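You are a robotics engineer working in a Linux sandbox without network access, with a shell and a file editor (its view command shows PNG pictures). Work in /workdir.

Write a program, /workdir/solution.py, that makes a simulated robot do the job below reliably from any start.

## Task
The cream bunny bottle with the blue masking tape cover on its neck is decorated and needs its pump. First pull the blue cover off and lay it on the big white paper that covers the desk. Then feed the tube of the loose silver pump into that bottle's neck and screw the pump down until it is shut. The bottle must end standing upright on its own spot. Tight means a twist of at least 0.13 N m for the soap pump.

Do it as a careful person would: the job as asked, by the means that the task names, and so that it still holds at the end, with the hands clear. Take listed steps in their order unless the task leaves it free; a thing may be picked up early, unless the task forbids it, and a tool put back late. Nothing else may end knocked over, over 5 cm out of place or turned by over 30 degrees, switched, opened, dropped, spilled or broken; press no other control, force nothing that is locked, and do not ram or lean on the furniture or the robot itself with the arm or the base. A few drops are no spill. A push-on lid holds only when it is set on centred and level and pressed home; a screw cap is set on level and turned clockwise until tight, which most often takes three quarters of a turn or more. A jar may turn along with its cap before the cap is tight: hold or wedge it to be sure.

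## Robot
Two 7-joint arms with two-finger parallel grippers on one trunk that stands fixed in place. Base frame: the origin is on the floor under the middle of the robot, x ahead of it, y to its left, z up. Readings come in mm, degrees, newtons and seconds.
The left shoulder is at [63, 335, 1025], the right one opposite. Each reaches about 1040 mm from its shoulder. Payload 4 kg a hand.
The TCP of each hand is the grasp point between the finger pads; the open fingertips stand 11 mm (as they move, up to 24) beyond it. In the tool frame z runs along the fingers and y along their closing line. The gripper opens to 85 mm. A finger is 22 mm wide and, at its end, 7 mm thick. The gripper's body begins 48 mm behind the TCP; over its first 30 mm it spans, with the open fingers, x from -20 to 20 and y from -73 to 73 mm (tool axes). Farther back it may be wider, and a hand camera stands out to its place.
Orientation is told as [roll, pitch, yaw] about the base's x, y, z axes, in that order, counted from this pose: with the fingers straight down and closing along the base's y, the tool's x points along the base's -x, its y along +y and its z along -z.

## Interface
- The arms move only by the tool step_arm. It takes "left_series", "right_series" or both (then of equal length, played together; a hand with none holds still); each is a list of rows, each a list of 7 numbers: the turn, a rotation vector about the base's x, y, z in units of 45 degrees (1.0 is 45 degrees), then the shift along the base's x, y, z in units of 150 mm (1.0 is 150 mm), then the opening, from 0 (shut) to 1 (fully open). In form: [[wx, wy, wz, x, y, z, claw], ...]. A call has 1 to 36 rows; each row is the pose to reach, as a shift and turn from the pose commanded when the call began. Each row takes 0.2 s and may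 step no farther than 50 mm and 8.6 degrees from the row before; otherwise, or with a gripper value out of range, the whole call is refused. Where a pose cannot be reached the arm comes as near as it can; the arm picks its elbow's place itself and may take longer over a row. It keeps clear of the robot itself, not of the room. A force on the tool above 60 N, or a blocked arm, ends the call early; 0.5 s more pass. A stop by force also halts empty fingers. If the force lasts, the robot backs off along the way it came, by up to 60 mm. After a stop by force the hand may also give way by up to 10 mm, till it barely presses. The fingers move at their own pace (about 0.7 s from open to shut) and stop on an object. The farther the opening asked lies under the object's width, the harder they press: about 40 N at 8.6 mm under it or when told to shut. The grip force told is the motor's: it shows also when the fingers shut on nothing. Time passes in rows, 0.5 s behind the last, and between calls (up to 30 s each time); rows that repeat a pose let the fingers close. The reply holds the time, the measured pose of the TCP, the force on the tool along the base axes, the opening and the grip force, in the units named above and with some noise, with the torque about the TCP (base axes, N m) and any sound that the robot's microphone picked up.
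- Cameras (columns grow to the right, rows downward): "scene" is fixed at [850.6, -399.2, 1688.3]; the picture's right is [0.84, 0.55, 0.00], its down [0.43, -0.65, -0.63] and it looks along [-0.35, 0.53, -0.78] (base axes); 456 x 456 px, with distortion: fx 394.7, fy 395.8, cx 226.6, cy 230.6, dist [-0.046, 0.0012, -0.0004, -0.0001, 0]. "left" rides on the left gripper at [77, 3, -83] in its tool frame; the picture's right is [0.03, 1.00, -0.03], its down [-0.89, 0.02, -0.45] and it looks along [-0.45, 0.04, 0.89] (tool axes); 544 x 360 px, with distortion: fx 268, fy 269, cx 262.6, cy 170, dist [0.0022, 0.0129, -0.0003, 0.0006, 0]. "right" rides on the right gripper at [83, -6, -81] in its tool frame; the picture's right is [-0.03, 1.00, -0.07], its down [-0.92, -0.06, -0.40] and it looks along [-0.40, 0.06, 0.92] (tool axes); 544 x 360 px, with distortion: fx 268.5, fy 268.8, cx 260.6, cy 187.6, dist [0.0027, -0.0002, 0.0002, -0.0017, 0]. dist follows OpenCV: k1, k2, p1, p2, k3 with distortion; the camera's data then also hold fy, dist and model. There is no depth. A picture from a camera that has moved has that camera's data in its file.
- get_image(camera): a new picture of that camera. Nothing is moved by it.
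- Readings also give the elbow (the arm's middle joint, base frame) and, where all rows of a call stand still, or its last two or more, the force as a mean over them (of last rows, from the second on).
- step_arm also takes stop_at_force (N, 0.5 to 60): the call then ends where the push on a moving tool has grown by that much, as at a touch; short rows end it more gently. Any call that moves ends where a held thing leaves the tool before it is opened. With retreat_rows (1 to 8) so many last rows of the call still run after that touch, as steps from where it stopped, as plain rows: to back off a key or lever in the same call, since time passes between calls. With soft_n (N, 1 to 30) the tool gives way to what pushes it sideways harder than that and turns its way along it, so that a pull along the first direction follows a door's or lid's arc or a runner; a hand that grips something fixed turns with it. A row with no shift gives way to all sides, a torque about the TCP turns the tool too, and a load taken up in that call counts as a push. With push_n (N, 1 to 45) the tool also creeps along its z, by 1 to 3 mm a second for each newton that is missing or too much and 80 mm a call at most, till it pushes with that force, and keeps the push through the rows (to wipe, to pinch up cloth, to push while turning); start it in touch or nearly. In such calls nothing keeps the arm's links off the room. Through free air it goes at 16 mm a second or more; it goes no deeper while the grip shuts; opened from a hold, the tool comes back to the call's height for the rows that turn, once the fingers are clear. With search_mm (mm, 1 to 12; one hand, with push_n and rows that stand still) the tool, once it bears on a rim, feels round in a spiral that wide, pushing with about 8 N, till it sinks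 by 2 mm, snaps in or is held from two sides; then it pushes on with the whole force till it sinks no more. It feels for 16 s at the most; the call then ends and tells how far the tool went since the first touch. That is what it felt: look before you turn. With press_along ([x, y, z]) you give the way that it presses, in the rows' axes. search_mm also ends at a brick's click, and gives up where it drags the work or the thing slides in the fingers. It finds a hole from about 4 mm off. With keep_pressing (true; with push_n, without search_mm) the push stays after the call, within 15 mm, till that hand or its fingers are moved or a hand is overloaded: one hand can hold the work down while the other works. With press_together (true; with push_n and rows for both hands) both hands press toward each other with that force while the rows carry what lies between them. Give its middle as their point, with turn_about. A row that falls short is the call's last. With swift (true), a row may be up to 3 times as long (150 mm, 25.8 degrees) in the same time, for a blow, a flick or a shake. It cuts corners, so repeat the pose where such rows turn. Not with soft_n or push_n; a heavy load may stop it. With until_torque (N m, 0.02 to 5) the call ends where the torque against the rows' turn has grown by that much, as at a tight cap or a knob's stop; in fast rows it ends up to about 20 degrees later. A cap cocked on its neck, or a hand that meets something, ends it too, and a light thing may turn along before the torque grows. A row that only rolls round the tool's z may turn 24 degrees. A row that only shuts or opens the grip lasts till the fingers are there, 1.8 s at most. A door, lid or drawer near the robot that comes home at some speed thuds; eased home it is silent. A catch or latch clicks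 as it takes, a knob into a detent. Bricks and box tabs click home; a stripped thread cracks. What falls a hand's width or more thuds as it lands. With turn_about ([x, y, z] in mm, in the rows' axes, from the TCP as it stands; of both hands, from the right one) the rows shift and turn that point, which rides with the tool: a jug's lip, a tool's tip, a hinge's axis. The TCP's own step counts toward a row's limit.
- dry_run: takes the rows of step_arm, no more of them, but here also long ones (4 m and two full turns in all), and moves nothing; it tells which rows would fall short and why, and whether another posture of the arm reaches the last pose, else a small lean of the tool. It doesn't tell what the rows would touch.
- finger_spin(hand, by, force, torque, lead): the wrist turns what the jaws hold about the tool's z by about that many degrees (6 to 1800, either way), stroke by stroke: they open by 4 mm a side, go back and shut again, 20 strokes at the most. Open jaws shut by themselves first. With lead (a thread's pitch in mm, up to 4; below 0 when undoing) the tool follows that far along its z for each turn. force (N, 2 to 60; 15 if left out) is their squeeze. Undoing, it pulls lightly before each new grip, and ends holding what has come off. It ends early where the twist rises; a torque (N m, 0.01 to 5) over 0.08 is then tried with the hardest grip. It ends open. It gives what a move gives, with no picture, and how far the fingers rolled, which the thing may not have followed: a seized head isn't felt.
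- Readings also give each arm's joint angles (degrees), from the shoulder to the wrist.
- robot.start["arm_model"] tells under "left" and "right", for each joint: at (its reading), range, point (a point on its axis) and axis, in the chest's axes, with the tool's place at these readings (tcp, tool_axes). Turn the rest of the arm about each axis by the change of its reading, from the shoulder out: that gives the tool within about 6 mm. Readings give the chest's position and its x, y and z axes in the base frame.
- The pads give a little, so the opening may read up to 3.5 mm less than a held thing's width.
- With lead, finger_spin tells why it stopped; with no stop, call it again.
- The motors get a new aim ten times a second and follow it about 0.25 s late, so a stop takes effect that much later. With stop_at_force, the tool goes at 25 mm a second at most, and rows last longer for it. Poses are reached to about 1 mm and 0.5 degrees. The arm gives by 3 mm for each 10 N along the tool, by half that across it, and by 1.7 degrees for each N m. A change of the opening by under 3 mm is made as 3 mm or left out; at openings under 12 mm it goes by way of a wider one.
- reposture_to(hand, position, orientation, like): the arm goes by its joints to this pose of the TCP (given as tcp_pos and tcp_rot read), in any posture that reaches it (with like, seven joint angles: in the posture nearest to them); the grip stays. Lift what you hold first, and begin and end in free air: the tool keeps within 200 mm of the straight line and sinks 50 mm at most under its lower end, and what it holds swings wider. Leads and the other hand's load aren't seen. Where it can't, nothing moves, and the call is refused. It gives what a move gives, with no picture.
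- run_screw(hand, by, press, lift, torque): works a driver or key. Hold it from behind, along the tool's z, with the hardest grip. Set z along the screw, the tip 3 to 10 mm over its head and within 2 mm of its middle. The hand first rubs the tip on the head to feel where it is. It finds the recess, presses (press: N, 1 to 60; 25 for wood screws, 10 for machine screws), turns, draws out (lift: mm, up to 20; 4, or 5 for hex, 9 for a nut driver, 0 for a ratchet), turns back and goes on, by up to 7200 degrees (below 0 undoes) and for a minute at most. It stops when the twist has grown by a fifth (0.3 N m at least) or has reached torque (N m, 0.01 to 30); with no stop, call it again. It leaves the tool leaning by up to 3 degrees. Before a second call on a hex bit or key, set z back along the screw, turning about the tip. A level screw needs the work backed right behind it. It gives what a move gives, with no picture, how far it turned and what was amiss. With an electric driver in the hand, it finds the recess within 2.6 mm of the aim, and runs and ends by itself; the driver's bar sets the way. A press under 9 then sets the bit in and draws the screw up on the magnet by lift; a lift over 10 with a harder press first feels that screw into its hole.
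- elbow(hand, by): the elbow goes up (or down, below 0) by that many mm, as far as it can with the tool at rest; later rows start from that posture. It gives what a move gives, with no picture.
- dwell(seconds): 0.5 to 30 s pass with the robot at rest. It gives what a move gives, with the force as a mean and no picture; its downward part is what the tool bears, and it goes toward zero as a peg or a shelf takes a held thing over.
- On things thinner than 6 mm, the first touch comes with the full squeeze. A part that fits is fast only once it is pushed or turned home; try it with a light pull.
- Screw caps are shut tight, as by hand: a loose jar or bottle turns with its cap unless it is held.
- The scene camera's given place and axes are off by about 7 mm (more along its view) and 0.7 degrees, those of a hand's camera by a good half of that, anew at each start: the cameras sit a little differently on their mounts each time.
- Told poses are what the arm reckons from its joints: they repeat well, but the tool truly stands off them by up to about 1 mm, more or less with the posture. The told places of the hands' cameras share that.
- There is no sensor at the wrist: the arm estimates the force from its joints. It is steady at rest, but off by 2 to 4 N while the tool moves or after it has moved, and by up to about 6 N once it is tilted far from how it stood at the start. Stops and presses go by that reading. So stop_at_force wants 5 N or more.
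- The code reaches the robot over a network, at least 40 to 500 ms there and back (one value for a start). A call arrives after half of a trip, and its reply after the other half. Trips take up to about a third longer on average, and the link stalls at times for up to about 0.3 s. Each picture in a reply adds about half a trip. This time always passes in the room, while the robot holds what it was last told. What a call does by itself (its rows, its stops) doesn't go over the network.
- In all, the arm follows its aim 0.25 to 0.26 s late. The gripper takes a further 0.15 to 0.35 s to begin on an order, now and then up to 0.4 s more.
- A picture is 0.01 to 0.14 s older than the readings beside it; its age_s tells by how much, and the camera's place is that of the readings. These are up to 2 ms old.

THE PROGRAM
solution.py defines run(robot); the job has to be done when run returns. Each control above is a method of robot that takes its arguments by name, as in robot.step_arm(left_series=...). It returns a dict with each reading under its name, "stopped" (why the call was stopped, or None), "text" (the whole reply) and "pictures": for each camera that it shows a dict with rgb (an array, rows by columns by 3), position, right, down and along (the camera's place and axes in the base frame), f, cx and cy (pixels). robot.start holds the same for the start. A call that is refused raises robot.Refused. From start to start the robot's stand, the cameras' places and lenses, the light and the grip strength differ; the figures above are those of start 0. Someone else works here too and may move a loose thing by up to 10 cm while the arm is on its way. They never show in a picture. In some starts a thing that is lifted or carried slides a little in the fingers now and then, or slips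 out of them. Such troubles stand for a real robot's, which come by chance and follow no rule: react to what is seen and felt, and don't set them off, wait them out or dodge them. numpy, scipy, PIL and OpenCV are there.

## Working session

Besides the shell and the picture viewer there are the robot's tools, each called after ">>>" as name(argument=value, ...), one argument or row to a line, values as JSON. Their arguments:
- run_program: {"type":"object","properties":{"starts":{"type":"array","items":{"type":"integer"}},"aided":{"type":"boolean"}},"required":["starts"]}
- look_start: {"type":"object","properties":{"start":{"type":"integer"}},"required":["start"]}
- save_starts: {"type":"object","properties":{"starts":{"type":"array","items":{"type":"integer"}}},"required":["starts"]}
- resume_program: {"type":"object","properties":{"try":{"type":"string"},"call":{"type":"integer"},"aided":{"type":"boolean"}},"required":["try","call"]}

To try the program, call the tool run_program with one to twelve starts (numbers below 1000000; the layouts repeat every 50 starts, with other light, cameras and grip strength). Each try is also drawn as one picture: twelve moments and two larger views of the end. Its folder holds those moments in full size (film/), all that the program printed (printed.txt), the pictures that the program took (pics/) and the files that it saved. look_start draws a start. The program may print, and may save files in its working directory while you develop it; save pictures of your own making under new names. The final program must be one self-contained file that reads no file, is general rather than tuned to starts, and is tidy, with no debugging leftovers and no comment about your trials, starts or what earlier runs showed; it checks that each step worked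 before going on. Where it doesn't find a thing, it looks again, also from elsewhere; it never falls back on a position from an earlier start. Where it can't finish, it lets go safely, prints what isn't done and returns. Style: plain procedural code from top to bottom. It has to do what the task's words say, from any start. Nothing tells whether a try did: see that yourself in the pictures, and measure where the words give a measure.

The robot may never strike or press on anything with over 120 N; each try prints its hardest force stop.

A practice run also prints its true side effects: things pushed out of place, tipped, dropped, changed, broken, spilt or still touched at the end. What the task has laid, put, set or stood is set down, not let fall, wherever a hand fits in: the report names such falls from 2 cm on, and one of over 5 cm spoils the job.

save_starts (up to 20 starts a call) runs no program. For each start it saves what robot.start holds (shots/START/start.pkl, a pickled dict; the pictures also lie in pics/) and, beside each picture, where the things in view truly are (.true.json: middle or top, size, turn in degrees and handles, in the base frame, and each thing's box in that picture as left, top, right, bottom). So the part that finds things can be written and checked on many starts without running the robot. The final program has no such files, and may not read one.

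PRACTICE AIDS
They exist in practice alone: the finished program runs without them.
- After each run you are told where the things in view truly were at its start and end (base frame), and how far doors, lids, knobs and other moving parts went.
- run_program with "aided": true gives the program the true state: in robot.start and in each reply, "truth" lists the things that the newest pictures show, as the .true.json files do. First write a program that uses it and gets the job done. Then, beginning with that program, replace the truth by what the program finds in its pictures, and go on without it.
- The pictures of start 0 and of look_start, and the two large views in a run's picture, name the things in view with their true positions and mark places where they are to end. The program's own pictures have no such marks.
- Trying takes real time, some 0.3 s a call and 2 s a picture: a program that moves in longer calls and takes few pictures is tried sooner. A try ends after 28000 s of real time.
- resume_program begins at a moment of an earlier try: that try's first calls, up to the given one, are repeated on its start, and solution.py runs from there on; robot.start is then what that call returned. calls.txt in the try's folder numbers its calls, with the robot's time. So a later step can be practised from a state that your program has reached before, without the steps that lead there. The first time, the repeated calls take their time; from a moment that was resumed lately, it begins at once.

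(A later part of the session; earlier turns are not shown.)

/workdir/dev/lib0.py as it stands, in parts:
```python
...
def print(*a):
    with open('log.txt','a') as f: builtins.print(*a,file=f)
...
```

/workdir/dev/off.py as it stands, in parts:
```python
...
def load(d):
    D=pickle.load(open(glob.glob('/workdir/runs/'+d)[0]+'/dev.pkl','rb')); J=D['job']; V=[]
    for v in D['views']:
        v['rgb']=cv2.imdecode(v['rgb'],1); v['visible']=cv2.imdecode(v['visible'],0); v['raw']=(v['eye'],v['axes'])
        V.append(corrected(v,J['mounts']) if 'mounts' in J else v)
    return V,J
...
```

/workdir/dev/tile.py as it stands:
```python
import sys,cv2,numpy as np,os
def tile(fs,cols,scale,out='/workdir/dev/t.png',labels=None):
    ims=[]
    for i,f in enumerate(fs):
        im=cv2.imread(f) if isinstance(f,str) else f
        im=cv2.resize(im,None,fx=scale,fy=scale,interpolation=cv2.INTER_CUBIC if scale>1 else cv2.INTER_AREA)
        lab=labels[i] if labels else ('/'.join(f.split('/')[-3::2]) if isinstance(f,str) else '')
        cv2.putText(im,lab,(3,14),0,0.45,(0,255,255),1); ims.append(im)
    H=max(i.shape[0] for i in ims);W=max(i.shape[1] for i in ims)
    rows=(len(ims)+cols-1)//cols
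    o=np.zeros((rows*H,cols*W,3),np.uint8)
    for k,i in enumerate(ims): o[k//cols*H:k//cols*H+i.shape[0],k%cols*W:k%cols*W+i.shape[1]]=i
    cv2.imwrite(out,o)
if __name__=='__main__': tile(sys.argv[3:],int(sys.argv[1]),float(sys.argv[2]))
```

```bash
cd /workdir && sed -n 950,1360p solution.py
```

```text
# ---------------------------------------------------------------- setting the pump in

def collar_grasp(collar, azimuth, back=0.0):
    """The right hand's pose at the upright collar, or drawn back from it."""
    axes = attitude(azimuth, SIDE_PITCH)
    return collar + (COLLAR_BITE + 0.25 * back) * UP - back * level(azimuth) - 13 * axes[:, 2], axes


def choose_stroke(job):
    """The azimuths between which the right hand has room to swing round the neck."""
    collar = on_bottle(job, COLLAR_SHUT)
    azimuths = np.arange(round(job["left azimuth"]) + 80, 96, 3)
    costs = [crowding(job, "right", [collar_grasp(collar, a, back) for back in (0, 25, 50, 70)]
                      + [collar_grasp(collar + 70 * level(a - 90) + 50 * UP, a, 30)]) for a in azimuths]
    spans = [(max(costs[i:j + 1]) - 0.6 * (azimuths[j] - azimuths[i])
              + 0.004 * (azimuths[j] + azimuths[i] - 80) ** 2, j, i)
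             for i, j in itertools.combinations(range(len(azimuths)), 2) if 20 <= azimuths[j] - azimuths[i] <= 54]
    _, first, last = min(spans)
    return float(azimuths[first]), float(azimuths[last])


def measure_mouth(job):
    """Find the middle of the open mouth with the hand turned as it will be to set the pump in."""
    mouth = on_bottle(job, NECK_TOP)
    place, axes = collar_grasp(mouth, job["stroke"][0])
    job["opening"]["right"] = 85
    travel(job, "right", place + 60 * UP - 50 * axes[:, 2], axes)
    views = [look(job, "right")]
    for shift in (50 * UP - 60 * level(job["stroke"][0] + 50), 12 * UP):
        arrive(job, "right", place + shift, axes, pace=25)
        views.append(look(job, "right"))
    fits = [fit_shape(views, NECK, job["size"], mouth, np.eye(3), slack * np.eye(3)) for slack in (2, 5)]
    found, _, support = max(fits, key=lambda fit: fit[2])
    require(support > 0.3, "the open mouth is not to be made out")
    return np.r_[found[:2], mouth[2]]


def pump_grasp(collar, pump_axes, pitch=90 - SIDE_PITCH, camera_up=False):
    """The right hand's pose at the lying collar; by default such that the pump can be set in."""
    axes = attitude(bearing(-pump_axes[:, 2]), pitch + np.degrees(pump_axes[2, 2]), camera_up)
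    return collar + COLLAR_BITE * pump_axes[:, 2] - 13 * axes[:, 2], axes


def pick_cost(job, *grasp):
    return crowding(job, "right", way_in(job, "right", *pump_grasp(*grasp), 0), True)


def lost_pump(job, views):
    """The collar of the lying pump, or None; near its first place less proof will do."""
    home = np.r_[job["pump home"][0][:2], job["foot"][2]]
    near = find_lying_pump(views, job["size"], home, 140)
    far = find_lying_pump(views, job["size"], job["foot"] - [80, 80, 0], 380)
    if max(near[2] + 0.03, far[2]) < 0.2:
        return None
    job["pump"] = (near if near[2] + 0.03 > far[2] else far)[:2]
    return job["pump"][0]


def pick_pump(job, *style):
    """Take the lying pump by its collar, looking again on the way down, and lift it."""
    job["opening"]["right"], views = 60, []
    place, axes = pump_grasp(*job["pump"], *style)
    travel(job, "right", raised(job, "right", place, axes, place[2] + 150), axes)
    for height in (60, 20, 0):
        views = views[-1:] + [look(job, "right")]
        collar, pump_axes, support = fit_lying_pump(views, job["size"], *job["pump"], 2)
        require(support > 0.2 and edge_support(views[-1:], PUMP, job["size"], collar, pump_axes)[0] > 0.25,
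                "the pump is not where it lay")
        job["pump"] = collar, pump_axes
        place, axes = pump_grasp(collar, pump_axes, *style)
        arrive(job, "right", place + height * UP, axes, pace=10, stop_at_force=14)
    job["collar width"] = grip(job, "right", 0)
    require(abs(job["collar width"] - COLLAR_WIDTH * job["size"]) < 4, "the fingers missed the pump's collar")
    place, axes = job["rest"] = pose(job, "right")
    job["held"] = (collar - place) @ axes * [1, 0, 1], axes.T @ pump_axes
    nudge(job, "right", 60 * UP, pace=12)


def fetch_pump(job):
    """Carry a pump that lies awkwardly back to where it lay at first."""
    collar, pump_axes = job["pump"]
    home, home_axes = job["pump home"]
    choices = []
    for style, askew in itertools.product([(pitch, True) for pitch in range(45, 106, 15)]
                                          + [(pitch, False) for pitch in range(75, 136, 15)], range(-90, 91, 15)):
        goal = home, turn((bearing(home_axes[:, 2]) + askew - bearing(pump_axes[:, 2])) * UP) @ pump_axes
        cost = pick_cost(job, collar, pump_axes, *style) + pick_cost(job, *goal, *style)
        if cost < pick_cost(job, home, home_axes) + 150:
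            choices.append((cost + 0.1 * pick_cost(job, *goal) + 0.3 * abs(askew), style, goal))
    require(choices, "the pump lies out of reach")
    _, style, goal = min(choices, key=lambda choice: choice[0])
    pick_pump(job, *style)
    place, axes = job["rest"] = pump_grasp(*goal, *style)
    travel(job, "right", place + 60 * UP, axes)
    set_down(job, "pump")
    job["pump"] = goal


def held_pump(job):
    """Collar and axes of the pump in the right hand."""
    place, axes = pose(job, "right")
    return place + axes @ job["held"][0], axes @ job["held"][1]


def measure_held_pump(job):
    """See how the pump sits in the right hand, where it may have slid."""
    require(abs(gap(job, "right") - job["collar width"]) < 5, "the pump's collar slipped out of the fingers")
    place, axes = pose(job, "right")
    views, (collar, pump_axes) = [look(job, "right")], held_pump(job)
    fits = [fit_shape(views, PUMP, job["size"], collar, pump_axes, axes.T * [[slack], [0.7], [slack]],
                      [1.5 * slack * axes[:, 1], 2 * slack * pump_axes[:, 2]]) for slack in (1.2, 4, 8)]
    collar, pump_axes, support = fits[int(np.argmax([fit[2] for fit in fits] + np.array([0.04, 0, 0])))]
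    require(support > 0.2, "the pump is not to be made out in the hand")
    job["held"] = (collar - place) @ axes, axes.T @ pump_axes


def upright_pose(job, collar):
    """The right hand's pose that holds the pump upright with its collar at a place."""
    offset, held_axes = job["held"]
    pitch = np.degrees(np.arctan2(-held_axes[2, 2], held_axes[0, 2]))
    require(-10 < pitch - SIDE_PITCH < 20, "the pump has swung round in the fingers")
    axes = attitude(job["stroke"][0], pitch)
    return collar - axes @ offset, axes


def feed_tube(job):
    """Hang the pump over the mouth and lower the tube through it."""
    mouth, length = job["mouth"], TUBE_LENGTH * job["size"]
    travel(job, "right", *upright_pose(job, mouth + (length + 30) * UP), load=70)
    for aside in np.outer([0, 0, 5, -5], level(job["stroke"][0])):
        for height in (25, 10):
            measure_held_pump(job)
            arrive(job, "right", *upright_pose(job, mouth + (length + height) * UP + aside), pace=10)
        if not nudge(job, "right", -40 * UP, pace=3, stop_at_force=7):
            measure_held_pump(job)
            collar, pump_axes = held_pump(job)
            inside = np.linalg.norm(np.cross(mouth - collar, pump_axes[:, 2])) < 11
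            if inside and not move(job, "right", *upright_pose(job, mouth + 40 * UP), pace=5, stop_at_force=8):
                return
        nudge(job, "right", (mouth[2] + length + 25 - held_pump(job)[0][2]) * UP, pace=10)
    raise RuntimeError("the tube does not go into the neck")


def pump_on_neck(job):
    """Look whether a pump that has left the fingers stands in the neck."""
    job["pump"] = job["mouth"], np.eye(3)
    with contextlib.suppress(RuntimeError):
        stand_back(job)
        job["turned"] = 0
        return True
    rise(job, "right")
    return False


def insert_pump(job):
    """Fetch the pump and feed its tube into the neck, till the collar rests on it."""
    if job["pump is"] == "taken" and pump_on_neck(job):
        return
    if job["pump is"] != "as found":
        job["pump is"] = "astray"
        search(job, lambda views: lost_pump(job, views), "pump")
        if pick_cost(job, *job["pump"]) > pick_cost(job, *job["pump home"]) + 60 or not holding(job, "left"):
            fetch_pump(job)
    hold_bottle(job)
    if job["mouth"] is None:
        job["stroke"] = choose_stroke(job)
        job["mouth"] = measure_mouth(job)
    job["pump is"] = "astray"
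    pick_pump(job)
    job["pump is"] = "taken"
    feed_tube(job)
    job["rest"] = upright_pose(job, job["mouth"])
    measure_held_pump(job)
    for height, pace in ((30, 4), (-8, 1.5)):
        move(job, "right", *upright_pose(job, job["mouth"] + height * UP), pace=pace, stop_at_force=7)
        require(holding(job, "right"), "the pump slipped out of the fingers")
    job["rest"] = None
    seat_collar(job)


def seat_collar(job):
    """Press the gripped collar lightly and feel round till it sinks onto the thread."""
    if held_pump(job)[0][2] > job["mouth"][2] + 1:
        follow(job, {"right": [pose(job, "right")] * 3}, push_n=8, search_mm=4, press_along=[0, 0, -1])
    else:
        nudge(job, "right", -6 * UP, pace=1, stop_at_force=6)
    job["pump"], job["turned"] = held_pump(job), 0


# ---------------------------------------------------------------- screwing it down

def fit_standing_pump(views, size, collar, expected, slack):
    collar = fit_shape(views, COLLAR + HEAD, size, collar, np.eye(3), np.diag([slack, slack, 3]))[0]
    spout = max(range(0, 360, 3), key=lambda a: edge_support(views, SPOUT, size, collar, turn(a * UP), blur=1)[0]
                + 0.05 * level(a) @ expected[:, 0])
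    return fit_shape(views, COLLAR + HEAD + SPOUT, size, collar, turn(spout * UP), np.eye(3), np.diag([1, 1, 3]))


def measure_standing_pump(job):
    """See how high the pump stands on the neck and where its spout points."""
    views = [look(job, "right")]
    for slack, enough in ((1.5, 0.33), (5, 0.4), (10, 0.4)):
        collar, axes, support = fit_standing_pump(views, job["size"], *job["pump"], slack)
        if support > enough:
            job["turned"] += wrapped(bearing(job["pump"][1][:, 0]) - bearing(axes[:, 0]))
            job["pump"] = collar, axes
            return
    raise RuntimeError("the pump is not to be seen on the neck")


def note_turn(job, angle):
    job["turned"] += angle
    job["pump"] = job["pump"][0] - THREAD_LEAD * angle / 360 * UP, turn(-angle * UP) @ job["pump"][1]


def twist(job, hand):
    """The torque about the bottle's axis that a hand feels."""
    lever = (pose(job, hand)[0] - job["mouth"]) / 1000
    return job["now"][hand + "_wrist_torque"][2] + np.cross(lever, job["now"][hand + "_force"])[2]


def twist_between_hands(job):
    """The peak clockwise torque from pump to bottle, with the offset that the readings have in this pose."""
    readings = []
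    for _ in range(4):
        job["now"] = job["robot"].dwell(seconds=0.5)
        readings.append((twist(job, "right") - twist(job, "left")) / 2)
    return max(readings)


def turn_collar(job, angle, **options):
    """Swing the gripping hand clockwise round the neck; gives the reason if it was stopped."""
    place, axes = pose(job, "right")
    centre = place + axes @ (job["held"][0] * [1, 0, 1])
    path = [(centre + turn(-a * UP) @ (place - centre) - THREAD_LEAD * a / 360 * UP, turn(-a * UP) @ axes)
            for a in np.linspace(0, angle, int(abs(angle) / 1.5) + 2)[1:]]
    stopped = follow(job, {"right": path}, **options)
    note_turn(job, bearing(axes[:, 2]) - bearing(pose(job, "right")[1][:, 2]))
    return stopped


def clear_of_spout(job, azimuth, more=0):
    return collar_grasp(job["pump"][0], azimuth, SPOUT_REACH * job["size"] + 10 + more)


def stand_back(job):
    """Draw the open hand clear of the spout, swing it back to where a stroke begins, and look."""
    first, azimuth = job["stroke"][0], bearing(pose(job, "right")[1][:, 2])
    grip(job, "right", job["collar width"] + 14)
    if pose(job, "right")[0][2] > job["pump"][0][2] + 80:
        travel(job, "right", *clear_of_spout(job, first, 10))
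        azimuth = first
    move(job, "right", *clear_of_spout(job, azimuth), pace=15)
    follow(job, {"right": [clear_of_spout(job, a) for a in np.linspace(azimuth, first, 12)]})
    measure_standing_pump(job)


def take_collar(job, azimuths):
    """Grip the collar anew from the first of these sides that the spout leaves free; false if there is none."""
    collar, pump_axes = job["pump"]
    free = [a for a in azimuths if abs(wrapped(a + 180 - bearing(pump_axes[:, 0]))) >= 52]
    if not free:
        return False
    if free[0] < job["stroke"][0]:
        follow(job, {"right": [clear_of_spout(job, a) for a in np.linspace(job["stroke"][0], free[0], 12)]})
    arrive(job, "right", *collar_grasp(collar, free[0]), pace=12)
    width = grip(job, "right", max(0, job["collar width"] - job["squeeze"]))
    require(abs(width - job["collar width"]) < 3, "the fingers missed the collar")
    place, axes = pose(job, "right")
    job["held"] = (collar - place) @ axes, axes.T @ pump_axes
    return True


def screw_stroke(job):
    """Turn the gripped collar by one swing of the hand; gives the torque if it came to a stop, else 0."""
    if job["pump"][0][2] > job["mouth"][2] + 2 or job["turned"] > 600:
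        seat_collar(job)
    swing, slack = bearing(pose(job, "right")[1][:, 2]) - job["stroke"][1], twist(job, "left")
    parts, torque = int(np.ceil(swing / 19)), 0
    for _ in range(parts):
        if turn_collar(job, swing / parts, until_torque=0.5) or slack - twist(job, "left") > TIGHT:
            turn_collar(job, 4)
            if slack - twist(job, "left") > TIGHT / 2:
                loaded = twist_between_hands(job)
                grip(job, "right", job["collar width"] + 14)
                torque = loaded - twist_between_hands(job)
                break
    expected = job["turned"]
    stand_back(job)
    if job["turned"] < expected - 10:
        job["squeeze"] += 4
    return torque


def push_spout_past(job):
    """Push the spout past the hand's side with the shut fingertips; gives the torque if it stood fast, else 0."""
    azimuth, (collar, pump_axes), before = job["stroke"][0], job["pump"], job["turned"]
    axes, toward, left = attitude(azimuth, SIDE_PITCH), -level(azimuth), level(azimuth + 90)
    hub, lever, force = collar + 39 * job["size"] * UP - 24 * axes[:, 2], 33, 11
    arc = [(lever * np.cos(a), (lever if a > 0 else 70) * np.sin(a) - 8) for a in np.radians(np.arange(-60, 69, 4))]
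    path = [(hub + out * toward + across * left, axes) for out, across in arc]
    arrive(job, "right", path[0][0] + 55 * toward, axes, pace=15)
    grip(job, "right", 0)
    arrive(job, "right", path[0][0], axes, pace=10)
    stopped = follow(job, {"right": path}, stop_at_force=force)
    if not stopped:
        note_turn(job, wrapped(bearing(pump_axes[:, 0]) - azimuth - 120))
    nudge(job, "right", 50 * toward - 5 * left, pace=12)
    if stopped:
        settle_bottle(job)
    stand_back(job)
    return force * lever / 1000 if stopped and job["turned"] < before + 6 else 0


def keep_on_spot(job):
    """Bring the bottle back with the left hand if it has crept."""
    collar, pump_axes = job["pump"]
    crept = (collar - job["foot"]) * [1, 1, 0]
    if np.linalg.norm(crept) > 7:
        settle_bottle(job, min(np.linalg.norm(crept), 10) * unit(crept))
        job["pump"] = collar - crept, pump_axes
        measure_standing_pump(job)


def screw_pump(job):
    """Turn the collar clockwise, stroke by stroke, till it is down and bears the torque."""
    if not holding(job, "right"):
        settle_bottle(job)
        stand_back(job)
    (first, last), stops = job["stroke"], 0
    for _ in range(30):
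        sides = np.arange(first, last + 10, -2) if job["turned"] > 250 else [first]
        torque = screw_stroke(job) if holding(job, "right") or take_collar(job, sides) else push_spout_past(job)
        keep_on_spot(job)
        sunk = job["mouth"][2] - job["pump"][0][2]
        if torque > TIGHT and sunk > (1 if job["turned"] > 250 else 6 - stops):
            print(f"The pump is shut after {job['turned']:.0f} degrees, with {torque:.2f} N m.")
            return
        if torque > TIGHT:
            stops += 1
            require(stops < 4, "the pump sticks before it is down")
            if take_collar(job, [first - 20]):
                turn_collar(job, -20)
                seat_collar(job)
    raise RuntimeError("the pump does not come tight")


# ---------------------------------------------------------------- the job

def leave_bottle(job):
    """Take the left hand away, and see that the bottle stands on its spot."""
    let_go(job, "left")
    job["pump"] = on_bottle(job, COLLAR_SHUT), job["pump"][1]
    measure_standing_pump(job)
    require(np.linalg.norm(job["pump"][0] - on_bottle(job, COLLAR_SHUT)) < 15, "the bottle is off its spot")


def free_right_hand(job):
    """Put down what the right hand still carries, and take the hand away."""
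    if job["rest"] is not None and holding(job, "right"):
        place, axes = job["rest"]
        if np.linalg.norm((pose(job, "right")[0] - place)[:2]) > 15:
            with contextlib.suppress(RuntimeError, job["robot"].Refused):
                travel(job, "right", place + 60 * UP, axes, load=70)
        nudge(job, "right", (place[2] - 12 - pose(job, "right")[0][2]) * UP, pace=2, stop_at_force=7)
    job["rest"] = None
    let_go(job, "right")


def keep_trying(job, step, tries):
    for _ in range(tries - 1):
        try:
            return step(job)
        except (RuntimeError, job["robot"].Refused) as trouble:
            print("Trying again, as", trouble)
        free_right_hand(job)
    return step(job)


def clear_away(job):
    """Let go with both hands and draw them up and back, well clear of the work."""
    free_right_hand(job)
    let_go(job, "left")
    for hand, side in reversed(SIDES):
        place = on_bottle(job, COVER_MIDDLE) + [-240, side * 180 - 40, 300]
        with contextlib.suppress(RuntimeError, job["robot"].Refused):
            swing_over(job, hand, place, attitude(-side * 30, 50), place[2])


def run(robot):
    warnings.simplefilter("ignore")
    job = {"robot": robot, "now": robot.start, "model": robot.start["arm_model"],
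           "chest": np.array(robot.start["chest position"], float), "opening": {"left": 85, "right": 85},
           "covered": True, "pump is": "as found", "rest": None, "turned": 0, "squeeze": 6, "pinch": COVER_GRIP}
    steps = [("finding the bottle", survey, 1),
             ("laying the cover on the paper", move_cover, 6),
             ("feeding the pump into the neck", insert_pump, 6),
             ("screwing the pump shut", screw_pump, 3),
             ("leaving the bottle upright on its spot", leave_bottle, 1),
             ("the last check of the cover", check_cover, 3)]
    try:
        while steps:
            keep_trying(job, *steps[0][1:])
            steps.pop(0)
        print("Done.")
    except (RuntimeError, ValueError, robot.Refused) as trouble:
        print(f"Stopped, as {trouble}. Not done: " + "; ".join(step[0] for step in steps) + ".")
    if "foot" in job:
        clear_away(job)
```

>>> run_program(
  starts=[115,116,117,118,119,120,121,122,123,124,125,126],
)

```text
start 115: the program ran to its end; ended at 451 s after 220 calls; force stops 0; side effects: none; picture: runs/034_start115/film.png
truly, at the start (base frame, mm): soap dispenser bottle middle [841.0, -22.0, 899.0], turned -94.0 degrees; kitchen roll middle [522.0, -363.0, 941.0], turned -152.0 degrees; masking tape cover middle [841.0, -22.0, 973.0], turned -94.0 degrees; soap pump plunger middle [648.0, -218.0, 833.0], slid to -0.0 (shut 0.0, open 13.0)
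truly, at the end (base frame, mm): soap dispenser bottle middle [840.0, -23.0, 899.0], turned -96.0 degrees; kitchen roll middle [542.0, -382.0, 941.0], turned -178.0 degrees; soap pump plunger middle [850.0, -23.0, 1012.0], slid to -0.0 (shut 0.0, open 13.0); soap pump middle [840.0, -23.0, 914.0], turned 91.0 degrees
truly, parts that move: soap pump plunger slides from 0 (shut) to 13 (open) mm: -0 at the start, -0 to -0 on the way, -0 at the end
The pump is shut after 363 degrees, with 0.94 N m.
Done.

start 116: the program ran to its end; ended at 524 s after 244 calls; force stops 0; side effects: none; picture: runs/034_start116/film.png
truly, at the start (base frame, mm): soap dispenser bottle middle [838.0, 160.0, 779.0], turned -87.0 degrees; glitter jar lid middle [588.0, 104.0, 819.0], turned -104.0 degrees; glitter jar middle [588.0, 104.0, 766.0], turned -104.0 degrees; wood stain jar lid middle [752.0, -180.0, 815.0], turned 19.0 degrees; masking tape cover middle [838.0, 160.0, 843.0], turned -87.0 degrees; flat paintbrush middle [726.0, 312.0, 713.0], turned 49.0 degrees; wood stain jar middle [752.0, -180.0, 764.0], turned 19.0 degrees
truly, at the end (base frame, mm): soap dispenser bottle middle [836.0, 161.0, 779.0], turned -90.0 degrees; glitter jar lid middle [588.0, 104.0, 819.0], turned -104.0 degrees; wood stain jar lid middle [752.0, -180.0, 815.0], turned 19.0 degrees; soap pump plunger middle [844.0, 159.0, 877.0], slid to -0.0 (shut 0.0, open 11.0); glitter jar middle [588.0, 104.0, 766.0], turned -104.0 degrees; soap pump middle [836.0, 161.0, 792.0], turned 75.0 degrees; wood stain jar middle [752.0, -180.0, 764.0], turned 19.0 degrees
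truly, parts that move: soap pump plunger slides from 0 (shut) to 11 (open) mm: -0 at the start, -0 to -0 on the way, -0 at the end; ink pad lid turns from 0 (shut) to 180 (open) degrees: 180 at the start, 180 to 180 on the way, 180 at the end
The pump is shut after 363 degrees, with 0.66 N m.
Done.

start 117: the program ran to its end; ended at 467 s after 229 calls; force stops 0; side effects: none; picture: runs/034_start117/film.png
truly, at the start (base frame, mm): soap dispenser bottle middle [779.0, 181.0, 872.0], turned -85.0 degrees; soap pump plunger middle [624.0, -35.0, 808.0], slid to -0.0 (shut 0.0, open 13.0)
truly, at the end (base frame, mm): soap dispenser bottle middle [778.0, 179.0, 872.0], turned -88.0 degrees; soap pump plunger middle [787.0, 177.0, 982.0], slid to -0.0 (shut 0.0, open 13.0); soap pump middle [778.0, 179.0, 886.0], turned 78.0 degrees
truly, parts that move: soap pump plunger slides from 0 (shut) to 13 (open) mm: -0 at the start, -0 to -0 on the way, -0 at the end; ink pad lid turns from 0 (shut) to 180 (open) degrees: 180 at the start, 180 to 180 on the way, 180 at the end
The pump is shut after 361 degrees, with 1.06 N m.
Done.

start 118: the program ran to its end; ended at 616 s after 246 calls; force stops 0; side effects: none; picture: runs/034_start118/film.png
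truly, at the start (base frame, mm): soap dispenser bottle middle [817.0, 77.0, 878.0], turned -93.0 degrees; kitchen roll middle [590.0, -308.0, 919.0], turned -27.0 degrees; soap pump plunger middle [634.0, -116.0, 814.0], slid to -0.0 (shut 0.0, open 13.0); soap pump middle [730.0, -122.0, 815.0], turned -93.0 degrees; masking tape cover middle [817.0, 77.0, 950.0], turned -93.0 degrees
truly, at the end (base frame, mm): soap dispenser bottle middle [814.0, 75.0, 878.0], turned -95.0 degrees; kitchen roll middle [591.0, -308.0, 919.0], turned -27.0 degrees; soap pump plunger middle [821.0, 69.0, 988.0], slid to -0.0 (shut 0.0, open 13.0); soap pump middle [814.0, 75.0, 892.0], turned 50.0 degrees
truly, parts that move: soap pump plunger slides from 0 (shut) to 13 (open) mm: -0 at the start, -0 to -0 on the way, -0 at the end
The pump is shut after 364 degrees, with 0.88 N m.
Done.

start 119: the program ran to its end; ended at 452 s after 227 calls; force stops 0; side effects: none; picture: runs/034_start119/film.png
truly, at the start (base frame, mm): soap dispenser bottle middle [817.0, 3.0, 890.0], turned -92.0 degrees; wood stain jar lid middle [605.0, 28.0, 932.0], turned -152.0 degrees; soap pump plunger middle [636.0, -195.0, 826.0], slid to -0.0 (shut 0.0, open 13.0); wood stain jar middle [605.0, 28.0, 873.0], turned -152.0 degrees; soap pump middle [733.0, -199.0, 827.0], turned -92.0 degrees
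truly, at the end (base frame, mm): soap dispenser bottle middle [816.0, 3.0, 890.0], turned -93.0 degrees; wood stain jar lid middle [605.0, 28.0, 932.0], turned -152.0 degrees; soap pump plunger middle [826.0, 2.0, 1002.0], slid to -0.0 (shut 0.0, open 13.0); wood stain jar middle [605.0, 28.0, 873.0], turned -152.0 degrees; soap pump middle [816.0, 3.0, 905.0], turned 82.0 degrees
truly, parts that move: soap pump plunger slides from 0 (shut) to 13 (open) mm: -0 at the start, -0 to -0 on the way, -0 at the end
The pump is shut after 361 degrees, with 1.35 N m.
Done.

start 120: the program ran to its end; ended at 456 s after 233 calls; force stops 0; side effects: none; picture: runs/034_start120/film.png
truly, at the start (base frame, mm): soap dispenser bottle middle [776.0, 60.0, 801.0], turned -94.0 degrees; masking tape cover middle [776.0, 60.0, 866.0], turned -94.0 degrees; soap pump plunger middle [607.0, -115.0, 742.0], slid to -0.0 (shut 0.0, open 12.0); soap pump middle [695.0, -121.0, 743.0], turned -93.0 degrees; flat paintbrush middle [730.0, 193.0, 732.0], turned -40.0 degrees
truly, at the end (base frame, mm): soap dispenser bottle middle [777.0, 60.0, 801.0], turned -95.0 degrees; soap pump plunger middle [785.0, 57.0, 902.0], slid to -0.0 (shut 0.0, open 12.0); soap pump middle [777.0, 60.0, 814.0], turned 72.0 degrees
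truly, parts that move: soap pump plunger slides from 0 (shut) to 12 (open) mm: -0 at the start, -0 to -0 on the way, -0 at the end; ink pad lid turns from 0 (shut) to 180 (open) degrees: 180 at the start, 180 to 180 on the way, 180 at the end
The pump is shut after 363 degrees, with 1.40 N m.
Done.

start 121: the program ran to its end; ended at 462 s after 221 calls; force stops 0; side effects: none; picture: runs/034_start121/film.png
truly, at the start (base frame, mm): soap dispenser bottle middle [792.0, 2.0, 780.0], turned -97.0 degrees; soap pump plunger middle [618.0, -160.0, 723.0], slid to -0.0 (shut 0.0, open 11.0); soap pump middle [703.0, -171.0, 724.0], turned -97.0 degrees
truly, at the end (base frame, mm): soap dispenser bottle middle [792.0, 3.0, 780.0], turned -98.0 degrees; soap pump plunger middle [800.0, 2.0, 879.0], slid to -0.0 (shut 0.0, open 11.0); soap pump middle [792.0, 3.0, 793.0], turned 79.0 degrees
truly, parts that move: soap pump plunger slides from 0 (shut) to 11 (open) mm: -0 at the start, -0 to -0 on the way, -0 at the end; ink pad lid turns from 0 (shut) to 180 (open) degrees: 180 at the start, 180 to 180 on the way, 180 at the end
The pump is shut after 362 degrees, with 1.16 N m.
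Done.

start 122: the program ran to its end; ended at 498 s after 257 calls; force stops 0; side effects: none; picture: runs/034_start122/film.png
truly, at the start (base frame, mm): soap dispenser bottle middle [790.0, 40.0, 800.0], turned -96.0 degrees; kitchen roll middle [528.0, -305.0, 838.0], turned 117.0 degrees; glitter jar lid middle [589.0, 47.0, 837.0], turned -69.0 degrees; soap pump plunger middle [615.0, -131.0, 742.0], slid to -0.0 (shut 0.0, open 12.0); soap pump middle [703.0, -138.0, 742.0], turned -94.0 degrees; glitter jar middle [589.0, 47.0, 784.0], turned -69.0 degrees; masking tape cover middle [790.0, 40.0, 866.0], turned -96.0 degrees; wooden stir stick middle [796.0, -375.0, 728.0], turned -30.0 degrees
truly, at the end (base frame, mm): soap dispenser bottle middle [790.0, 41.0, 800.0], turned -97.0 degrees; kitchen roll middle [528.0, -305.0, 838.0], turned 117.0 degrees; glitter jar lid middle [589.0, 47.0, 837.0], turned -69.0 degrees; soap pump plunger middle [797.0, 35.0, 901.0], slid to -0.0 (shut 0.0, open 12.0); glitter jar middle [589.0, 47.0, 784.0], turned -69.0 degrees; soap pump middle [790.0, 41.0, 813.0], turned 51.0 degrees
truly, parts that move: soap pump plunger slides from 0 (shut) to 12 (open) mm: -0 at the start, -0 to -0 on the way, -0 at the end
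The pump is shut after 361 degrees, with 1.15 N m.
Done.

start 123: the program ran to its end; ended at 495 s after 270 calls; force stops 0; side effects: none; picture: runs/034_start123/film.png
truly, at the start (base frame, mm): soap dispenser bottle middle [809.0, 8.0, 803.0], turned -94.0 degrees; glitter jar lid middle [635.0, -8.0, 851.0], turned 82.0 degrees; funnel middle [670.0, -383.0, 792.0], turned -145.0 degrees; glitter jar middle [635.0, -8.0, 793.0], turned 82.0 degrees; soap pump plunger middle [639.0, -166.0, 745.0], slid to -0.0 (shut 0.0, open 12.0); soap pump middle [727.0, -173.0, 745.0], turned -94.0 degrees; masking tape cover middle [809.0, 8.0, 869.0], turned -94.0 degrees; wooden gift tag middle [626.0, -566.0, 732.0], turned -15.0 degrees
truly, at the end (base frame, mm): soap dispenser bottle middle [808.0, 2.0, 803.0], turned -97.0 degrees; glitter jar lid middle [635.0, -8.0, 851.0], turned 82.0 degrees; soap pump plunger middle [817.0, 1.0, 904.0], slid to -0.0 (shut 0.0, open 12.0); glitter jar middle [635.0, -8.0, 793.0], turned 82.0 degrees; soap pump middle [808.0, 2.0, 816.0], turned 83.0 degrees
truly, parts that move: soap pump plunger slides from 0 (shut) to 12 (open) mm: -0 at the start, -0 to -0 on the way, -0 at the end; ink pad lid turns from 0 (shut) to 180 (open) degrees: 180 at the start, 180 to 180 on the way, 180 at the end
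The pump is shut after 361 degrees, with 0.88 N m.
Done.

start 124: the program ran to its end; ended at 448 s after 238 calls; force stops 0; side effects: none; picture: runs/034_start124/film.png
truly, at the start (base frame, mm): soap dispenser bottle middle [838.0, -34.0, 767.0], turned -96.0 degrees; wood stain jar lid middle [560.0, -149.0, 812.0], turned -21.0 degrees; wood stain jar middle [560.0, -149.0, 756.0], turned -21.0 degrees; glitter jar lid middle [580.0, -10.0, 809.0], turned 139.0 degrees; soap pump plunger middle [669.0, -193.0, 711.0], slid to -0.0 (shut 0.0, open 11.0); soap pump middle [754.0, -199.0, 711.0], turned -93.0 degrees; glitter jar middle [580.0, -10.0, 755.0], turned 139.0 degrees; wooden gift tag middle [697.0, -609.0, 699.0], turned -1.0 degrees
truly, at the end (base frame, mm): soap dispenser bottle middle [837.0, -33.0, 767.0], turned -97.0 degrees; wood stain jar lid middle [560.0, -149.0, 812.0], turned -21.0 degrees; glitter jar lid middle [580.0, -10.0, 809.0], turned 139.0 degrees; soap pump plunger middle [845.0, -35.0, 864.0], slid to -0.0 (shut 0.0, open 11.0); wood stain jar middle [560.0, -149.0, 756.0], turned -21.0 degrees; glitter jar middle [580.0, -10.0, 755.0], turned 139.0 degrees; soap pump middle [837.0, -33.0, 780.0], turned 77.0 degrees
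truly, parts that move: soap pump plunger slides from 0 (shut) to 11 (open) mm: -0 at the start, -0 to -0 on the way, -0 at the end
The pump is shut after 363 degrees, with 1.37 N m.
Done.

start 125: the program ran to its end; ended at 502 s after 255 calls; force stops 0; side effects: none; picture: runs/034_start125/film.png
truly, at the start (base frame, mm): soap dispenser bottle middle [839.0, 37.0, 800.0], turned -93.0 degrees; wood stain jar lid middle [668.0, 41.0, 833.0], turned 161.0 degrees; wood stain jar middle [668.0, 41.0, 782.0], turned 161.0 degrees; masking tape cover middle [839.0, 37.0, 865.0], turned -93.0 degrees; flat paintbrush middle [786.0, 272.0, 731.0], turned 4.0 degrees
truly, at the end (base frame, mm): soap dispenser bottle middle [839.0, 35.0, 800.0], turned -93.0 degrees; wood stain jar lid middle [668.0, 41.0, 833.0], turned 161.0 degrees; soap pump plunger middle [847.0, 33.0, 900.0], slid to -0.0 (shut 0.0, open 11.0); wood stain jar middle [668.0, 41.0, 782.0], turned 161.0 degrees; soap pump middle [839.0, 35.0, 813.0], turned 77.0 degrees
truly, parts that move: soap pump plunger slides from 0 (shut) to 11 (open) mm: -0 at the start, -0 to -0 on the way, -0 at the end; ink pad lid turns from 0 (shut) to 180 (open) degrees: 180 at the start, 180 to 180 on the way, 180 at the end
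The pump is shut after 361 degrees, with 1.25 N m.
Done.

start 126: the program ran to its end; ended at 451 s after 232 calls; force stops 0; side effects: none; picture: runs/034_start126/film.png
truly, at the start (base frame, mm): soap dispenser bottle middle [757.0, 94.0, 856.0], turned -86.0 degrees; glitter jar lid middle [580.0, 61.0, 898.0], turned -73.0 degrees; glitter jar middle [580.0, 61.0, 840.0], turned -73.0 degrees; masking tape cover middle [757.0, 94.0, 926.0], turned -86.0 degrees; frog money bank middle [570.0, -305.0, 836.0], turned -135.0 degrees; soap pump plunger middle [603.0, -115.0, 794.0], slid to -0.0 (shut 0.0, open 12.0)
truly, at the end (base frame, mm): soap dispenser bottle middle [756.0, 94.0, 856.0], turned -87.0 degrees; glitter jar lid middle [580.0, 61.0, 898.0], turned -73.0 degrees; soap pump plunger middle [766.0, 95.0, 964.0], slid to -0.0 (shut 0.0, open 12.0); soap pump middle [756.0, 94.0, 870.0], turned 94.0 degrees; glitter jar middle [580.0, 61.0, 840.0], turned -73.0 degrees; frog money bank middle [570.0, -305.0, 836.0], turned -135.0 degrees
truly, parts that move: soap pump plunger slides from 0 (shut) to 12 (open) mm: -0 at the start, -0 to -0 on the way, -0 at the end
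The pump is shut after 362 degrees, with 1.16 N m.
Done.
```

View /workdir/runs/034_start115/film.png

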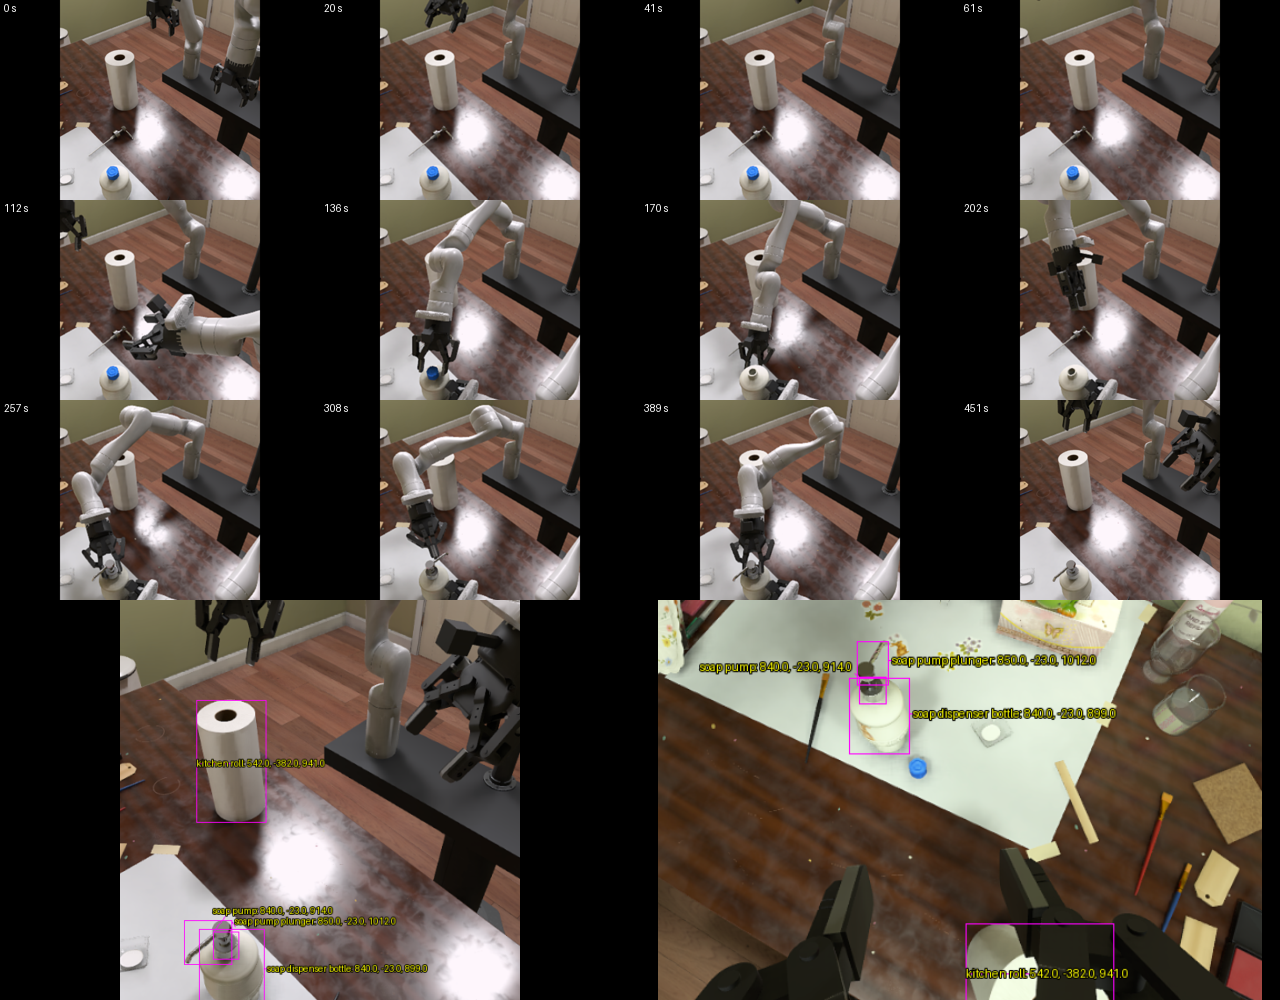

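```bash
cd /workdir && ls runs/034_start115 runs/034_start115/film; ls runs/034_start115/pics | grep png | tr '\n' ' '; head -c 3000 runs/034_start115/calls.txt
```

```text
runs/034_start115:
calls.txt
film
film.png
pics
printed.txt
solution.py

runs/034_start115/film:
00_0s.png
01_20s.png
02_41s.png
03_61s.png
04_112s.png
05_136s.png
06_170s.png
07_202s.png
08_257s.png
09_308s.png
10_389s.png
11_451s.png
000_left.png 000_right.png 000_scene.png 003_left.png 004_right.png 013_left.png 014_right.png 015_scene.png 017_left.png 020_right.png 022_left.png 025_right.png 030_left.png 034_right.png 038_left.png 042_right.png 046_left.png 049_right.png 051_left.png 054_right.png 058_right.png 060_right.png 063_right.png 065_right.png 067_right.png 070_right.png 073_right.png 105_right.png 117_right.png 119_right.png 121_right.png 128_right.png 130_right.png 133_right.png 146_right.png 148_right.png 152_right.png 154_right.png 166_right.png 176_right.png 186_right.png 196_right.png 206_right.png 216_right.png 234_right.png 242_right.png 250_right.png 1 1.4 s step_arm
2 2.7 s step_arm
3 2.8 s get_image
4 3.1 s get_image
5 7.1 s reposture_to
6 10.8 s reposture_to
7 13.8 s reposture_to
8 16.9 s reposture_to
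9 19.8 s reposture_to
10 20.0 s get_image
11 20.2 s get_image
12 20.4 s get_image
13 23.9 s reposture_to
14 24.0 s get_image
15 26.9 s reposture_to
16 27.1 s get_image
17 31.2 s reposture_to
18 31.4 s get_image
19 34.3 s reposture_to
20 34.5 s get_image
21 37.9 s reposture_to
22 40.8 s reposture_to
23 44.4 s reposture_to
24 44.6 s get_image
25 47.8 s reposture_to
26 51.5 s reposture_to
27 51.6 s get_image
28 55.0 s reposture_to
29 58.0 s reposture_to
30 58.1 s get_image
31 61.0 s reposture_to
32 63.5 s reposture_to
33 63.6 s get_image
34 66.7 s reposture_to
35 69.6 s reposture_to
36 69.8 s get_image
37 74.0 s reposture_to
38 74.2 s get_image
39 76.8 s reposture_to
40 77.0 s get_image
41 79.2 s reposture_to
42 79.4 s get_image
43 112.2 s reposture_to
44 113.8 s step_arm
45 113.9 s get_image
46 117.7 s step_arm
47 117.8 s get_image
48 121.4 s step_arm
49 121.6 s get_image
50 124.1 s step_arm
51 124.3 s get_image
52 125.2 s step_arm
53 125.4 s get_image
54 127.9 s step_arm
55 128.0 s get_image
56 132.4 s reposture_to
57 133.8 s step_arm
58 133.9 s get_image
59 135.8 s step_arm
60 137.5 s step_arm
61 139.1 s step_arm
62 140.4 s step_arm
63 142.1 s step_arm
64 143.3 s step_arm
65 144.8 s step_arm
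66 146.1 s step_arm
67 147.7 s step_arm
68 149.0 s step_arm
69 150.7 s step_arm
70 152.1 s step_arm
71 153.6 s step_arm
72 155.1 s step_arm
73 156.6 s step_arm
74 158.0 s step_arm
75 159.5 s step_arm
76 160.9 s step_arm
77 163.3 s step_arm
78 165.4 s step_arm
79 166.7 s step_arm
80 170.4 s step_arm
81 171.9 s step_arm
82 173.6 s step_arm
83 175.4 s step_arm
84 176.9 s step_arm
85 177.1 s get_image
86 178.8 s step_arm
87 180.5 s step_arm
88 181.3 s step_arm
89 183.2 s step_arm
90 184.2 s step_arm
91 185.5 s step_arm
92 187.0 s step_arm
93 191.0 s reposture_to
94 192.3 s step_arm
95 192.4 s get_image
96 193.8 s step_arm
97 193.9 s get_image
98 195.3 s step_arm
99 195.5 s get_image
100 197.3 s step_arm
101 198.8 s step_arm
102 201.7 s reposture_to
103 204.8 s reposture_to
104 206.3 s step_arm
105 206.4 s get_image
106 211.0 s step_arm
107 211.2 s get_image
108 213.9 s step_arm
109 214.1 s get_image
110 216.0 s step_arm
111 218.0 s step_arm
112 219.7 s step_arm
113 221.0 s step_arm
114 222.8 s step_arm
115 224.1 s step_arm
116 226.5 s reposture_to
117 229.1 s reposture_to
118 231.6 s reposture_to
119 233.0 s step_arm
120 233.2 s get_image
121 235.0 s step_arm
122 235.2 s get_image
123 236.8 s step_arm
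124 240.3 s step_arm
125 240.4 s get_image
126 244.5 s step_arm
127 244.7 s get_image
128 246.5 s step_arm
129 251.5 s step_arm
130 256.8 s step_arm
131 259.8 s step_arm
132 262.9 s step_arm
133 266.0 s step_arm
134 267.8 s step_arm
135 269.7 s step_arm
136 272.9 s step_arm
137 273.0 s get_image
138 275.5 s step_arm
139 277.2 s step_arm
140 281.2 s step_arm
141 284.5 s step_arm
142 287.8 s step_arm
143 289.7 s s# findings (s = bottle height/145, 0.955..1.117)
```

```bash
cd /workdir && python3 dev/tile.py 4 0.9 runs/034_start115/film/0[4-9]*.png runs/034_start115/film/1*.png; python3 - <<'E'
import json,glob,numpy as np
for f in sorted(glob.glob('runs/034_start115/pics/*right.json')):
    d=json.load(open(f))
    print(f[-14:], np.round(d['position']), np.round(d['along'],2))
E
```

```text
000_right.json [ 299. -255. 1254.] [ 0.43  0.06 -0.9 ]
004_right.json [ 350. -198. 1298.] [ 0.64  0.06 -0.76]
014_right.json [ 548. -286. 1355.] [ 0.45  0.08 -0.89]
020_right.json [ 640. -214. 1397.] [ 0.18  0.03 -0.98]
025_right.json [ 436. -258. 1431.] [ 0.55  0.02 -0.84]
034_right.json [ 460. -552. 1421.] [ 0.48  0.32 -0.82]
042_right.json [ 632. -412. 1403.] [ 0.18 -0.05 -0.98]
049_right.json [ 629. -495. 1361.] [ 0.32  0.44 -0.84]
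054_right.json [ 755. -321. 1344.] [ 0.28  0.2  -0.94]
058_right.json [ 756. -322. 1344.] [ 0.28  0.2  -0.94]
060_right.json [ 756. -322. 1344.] [ 0.28  0.2  -0.94]
063_right.json [ 756. -322. 1344.] [ 0.28  0.2  -0.94]
065_right.json [ 756. -322. 1344.] [ 0.28  0.2  -0.94]
067_right.json [ 756. -322. 1344.] [ 0.28  0.2  -0.94]
070_right.json [ 756. -322. 1344.] [ 0.28  0.2  -0.94]
073_right.json [ 799.  -52. 1148.] [ 0.31  0.14 -0.94]
105_right.json [ 794. -112. 1012.] [ 0.32  0.11 -0.94]
117_right.json [ 801. -120. 1168.] [ 0.33  0.62 -0.71]
119_right.json [ 846. -131. 1141.] [ 0.34  0.62 -0.71]
121_right.json [ 819.  -77. 1105.] [ 0.33  0.62 -0.71]
128_right.json [ 576. -224. 1046.] [ 0.69  0.06 -0.72]
130_right.json [ 577. -226.  956.] [ 0.69  0.06 -0.72]
133_right.json [ 576. -226.  917.] [ 0.69  0.07 -0.72]
146_right.json [ 819.  -79. 1258.] [ 0.34  0.62 -0.71]
148_right.json [ 819.  -81. 1250.] [ 0.35  0.66 -0.66]
152_right.json [ 819.  -80. 1194.] [ 0.35  0.66 -0.66]
154_right.json [ 819.  -82. 1128.] [ 0.35  0.67 -0.66]
166_right.json [ 792. -147. 1108.] [ 0.33  0.62 -0.71]
176_right.json [ 791. -146. 1107.] [ 0.34  0.62 -0.71]
186_right.json [ 792. -145. 1107.] [ 0.33  0.62 -0.71]
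196_right.json [ 792. -144. 1106.] [ 0.33  0.62 -0.71]
206_right.json [ 793. -145. 1104.] [ 0.33  0.62 -0.71]
216_right.json [ 793. -146. 1103.] [ 0.33  0.62 -0.71]
234_right.json [ 793. -146. 1103.] [ 0.33  0.62 -0.71]
242_right.json [ 792. -146. 1104.] [ 0.33  0.62 -0.71]
250_right.json [ 660. -248. 1263.] [ 0.29  0.19 -0.94]
```

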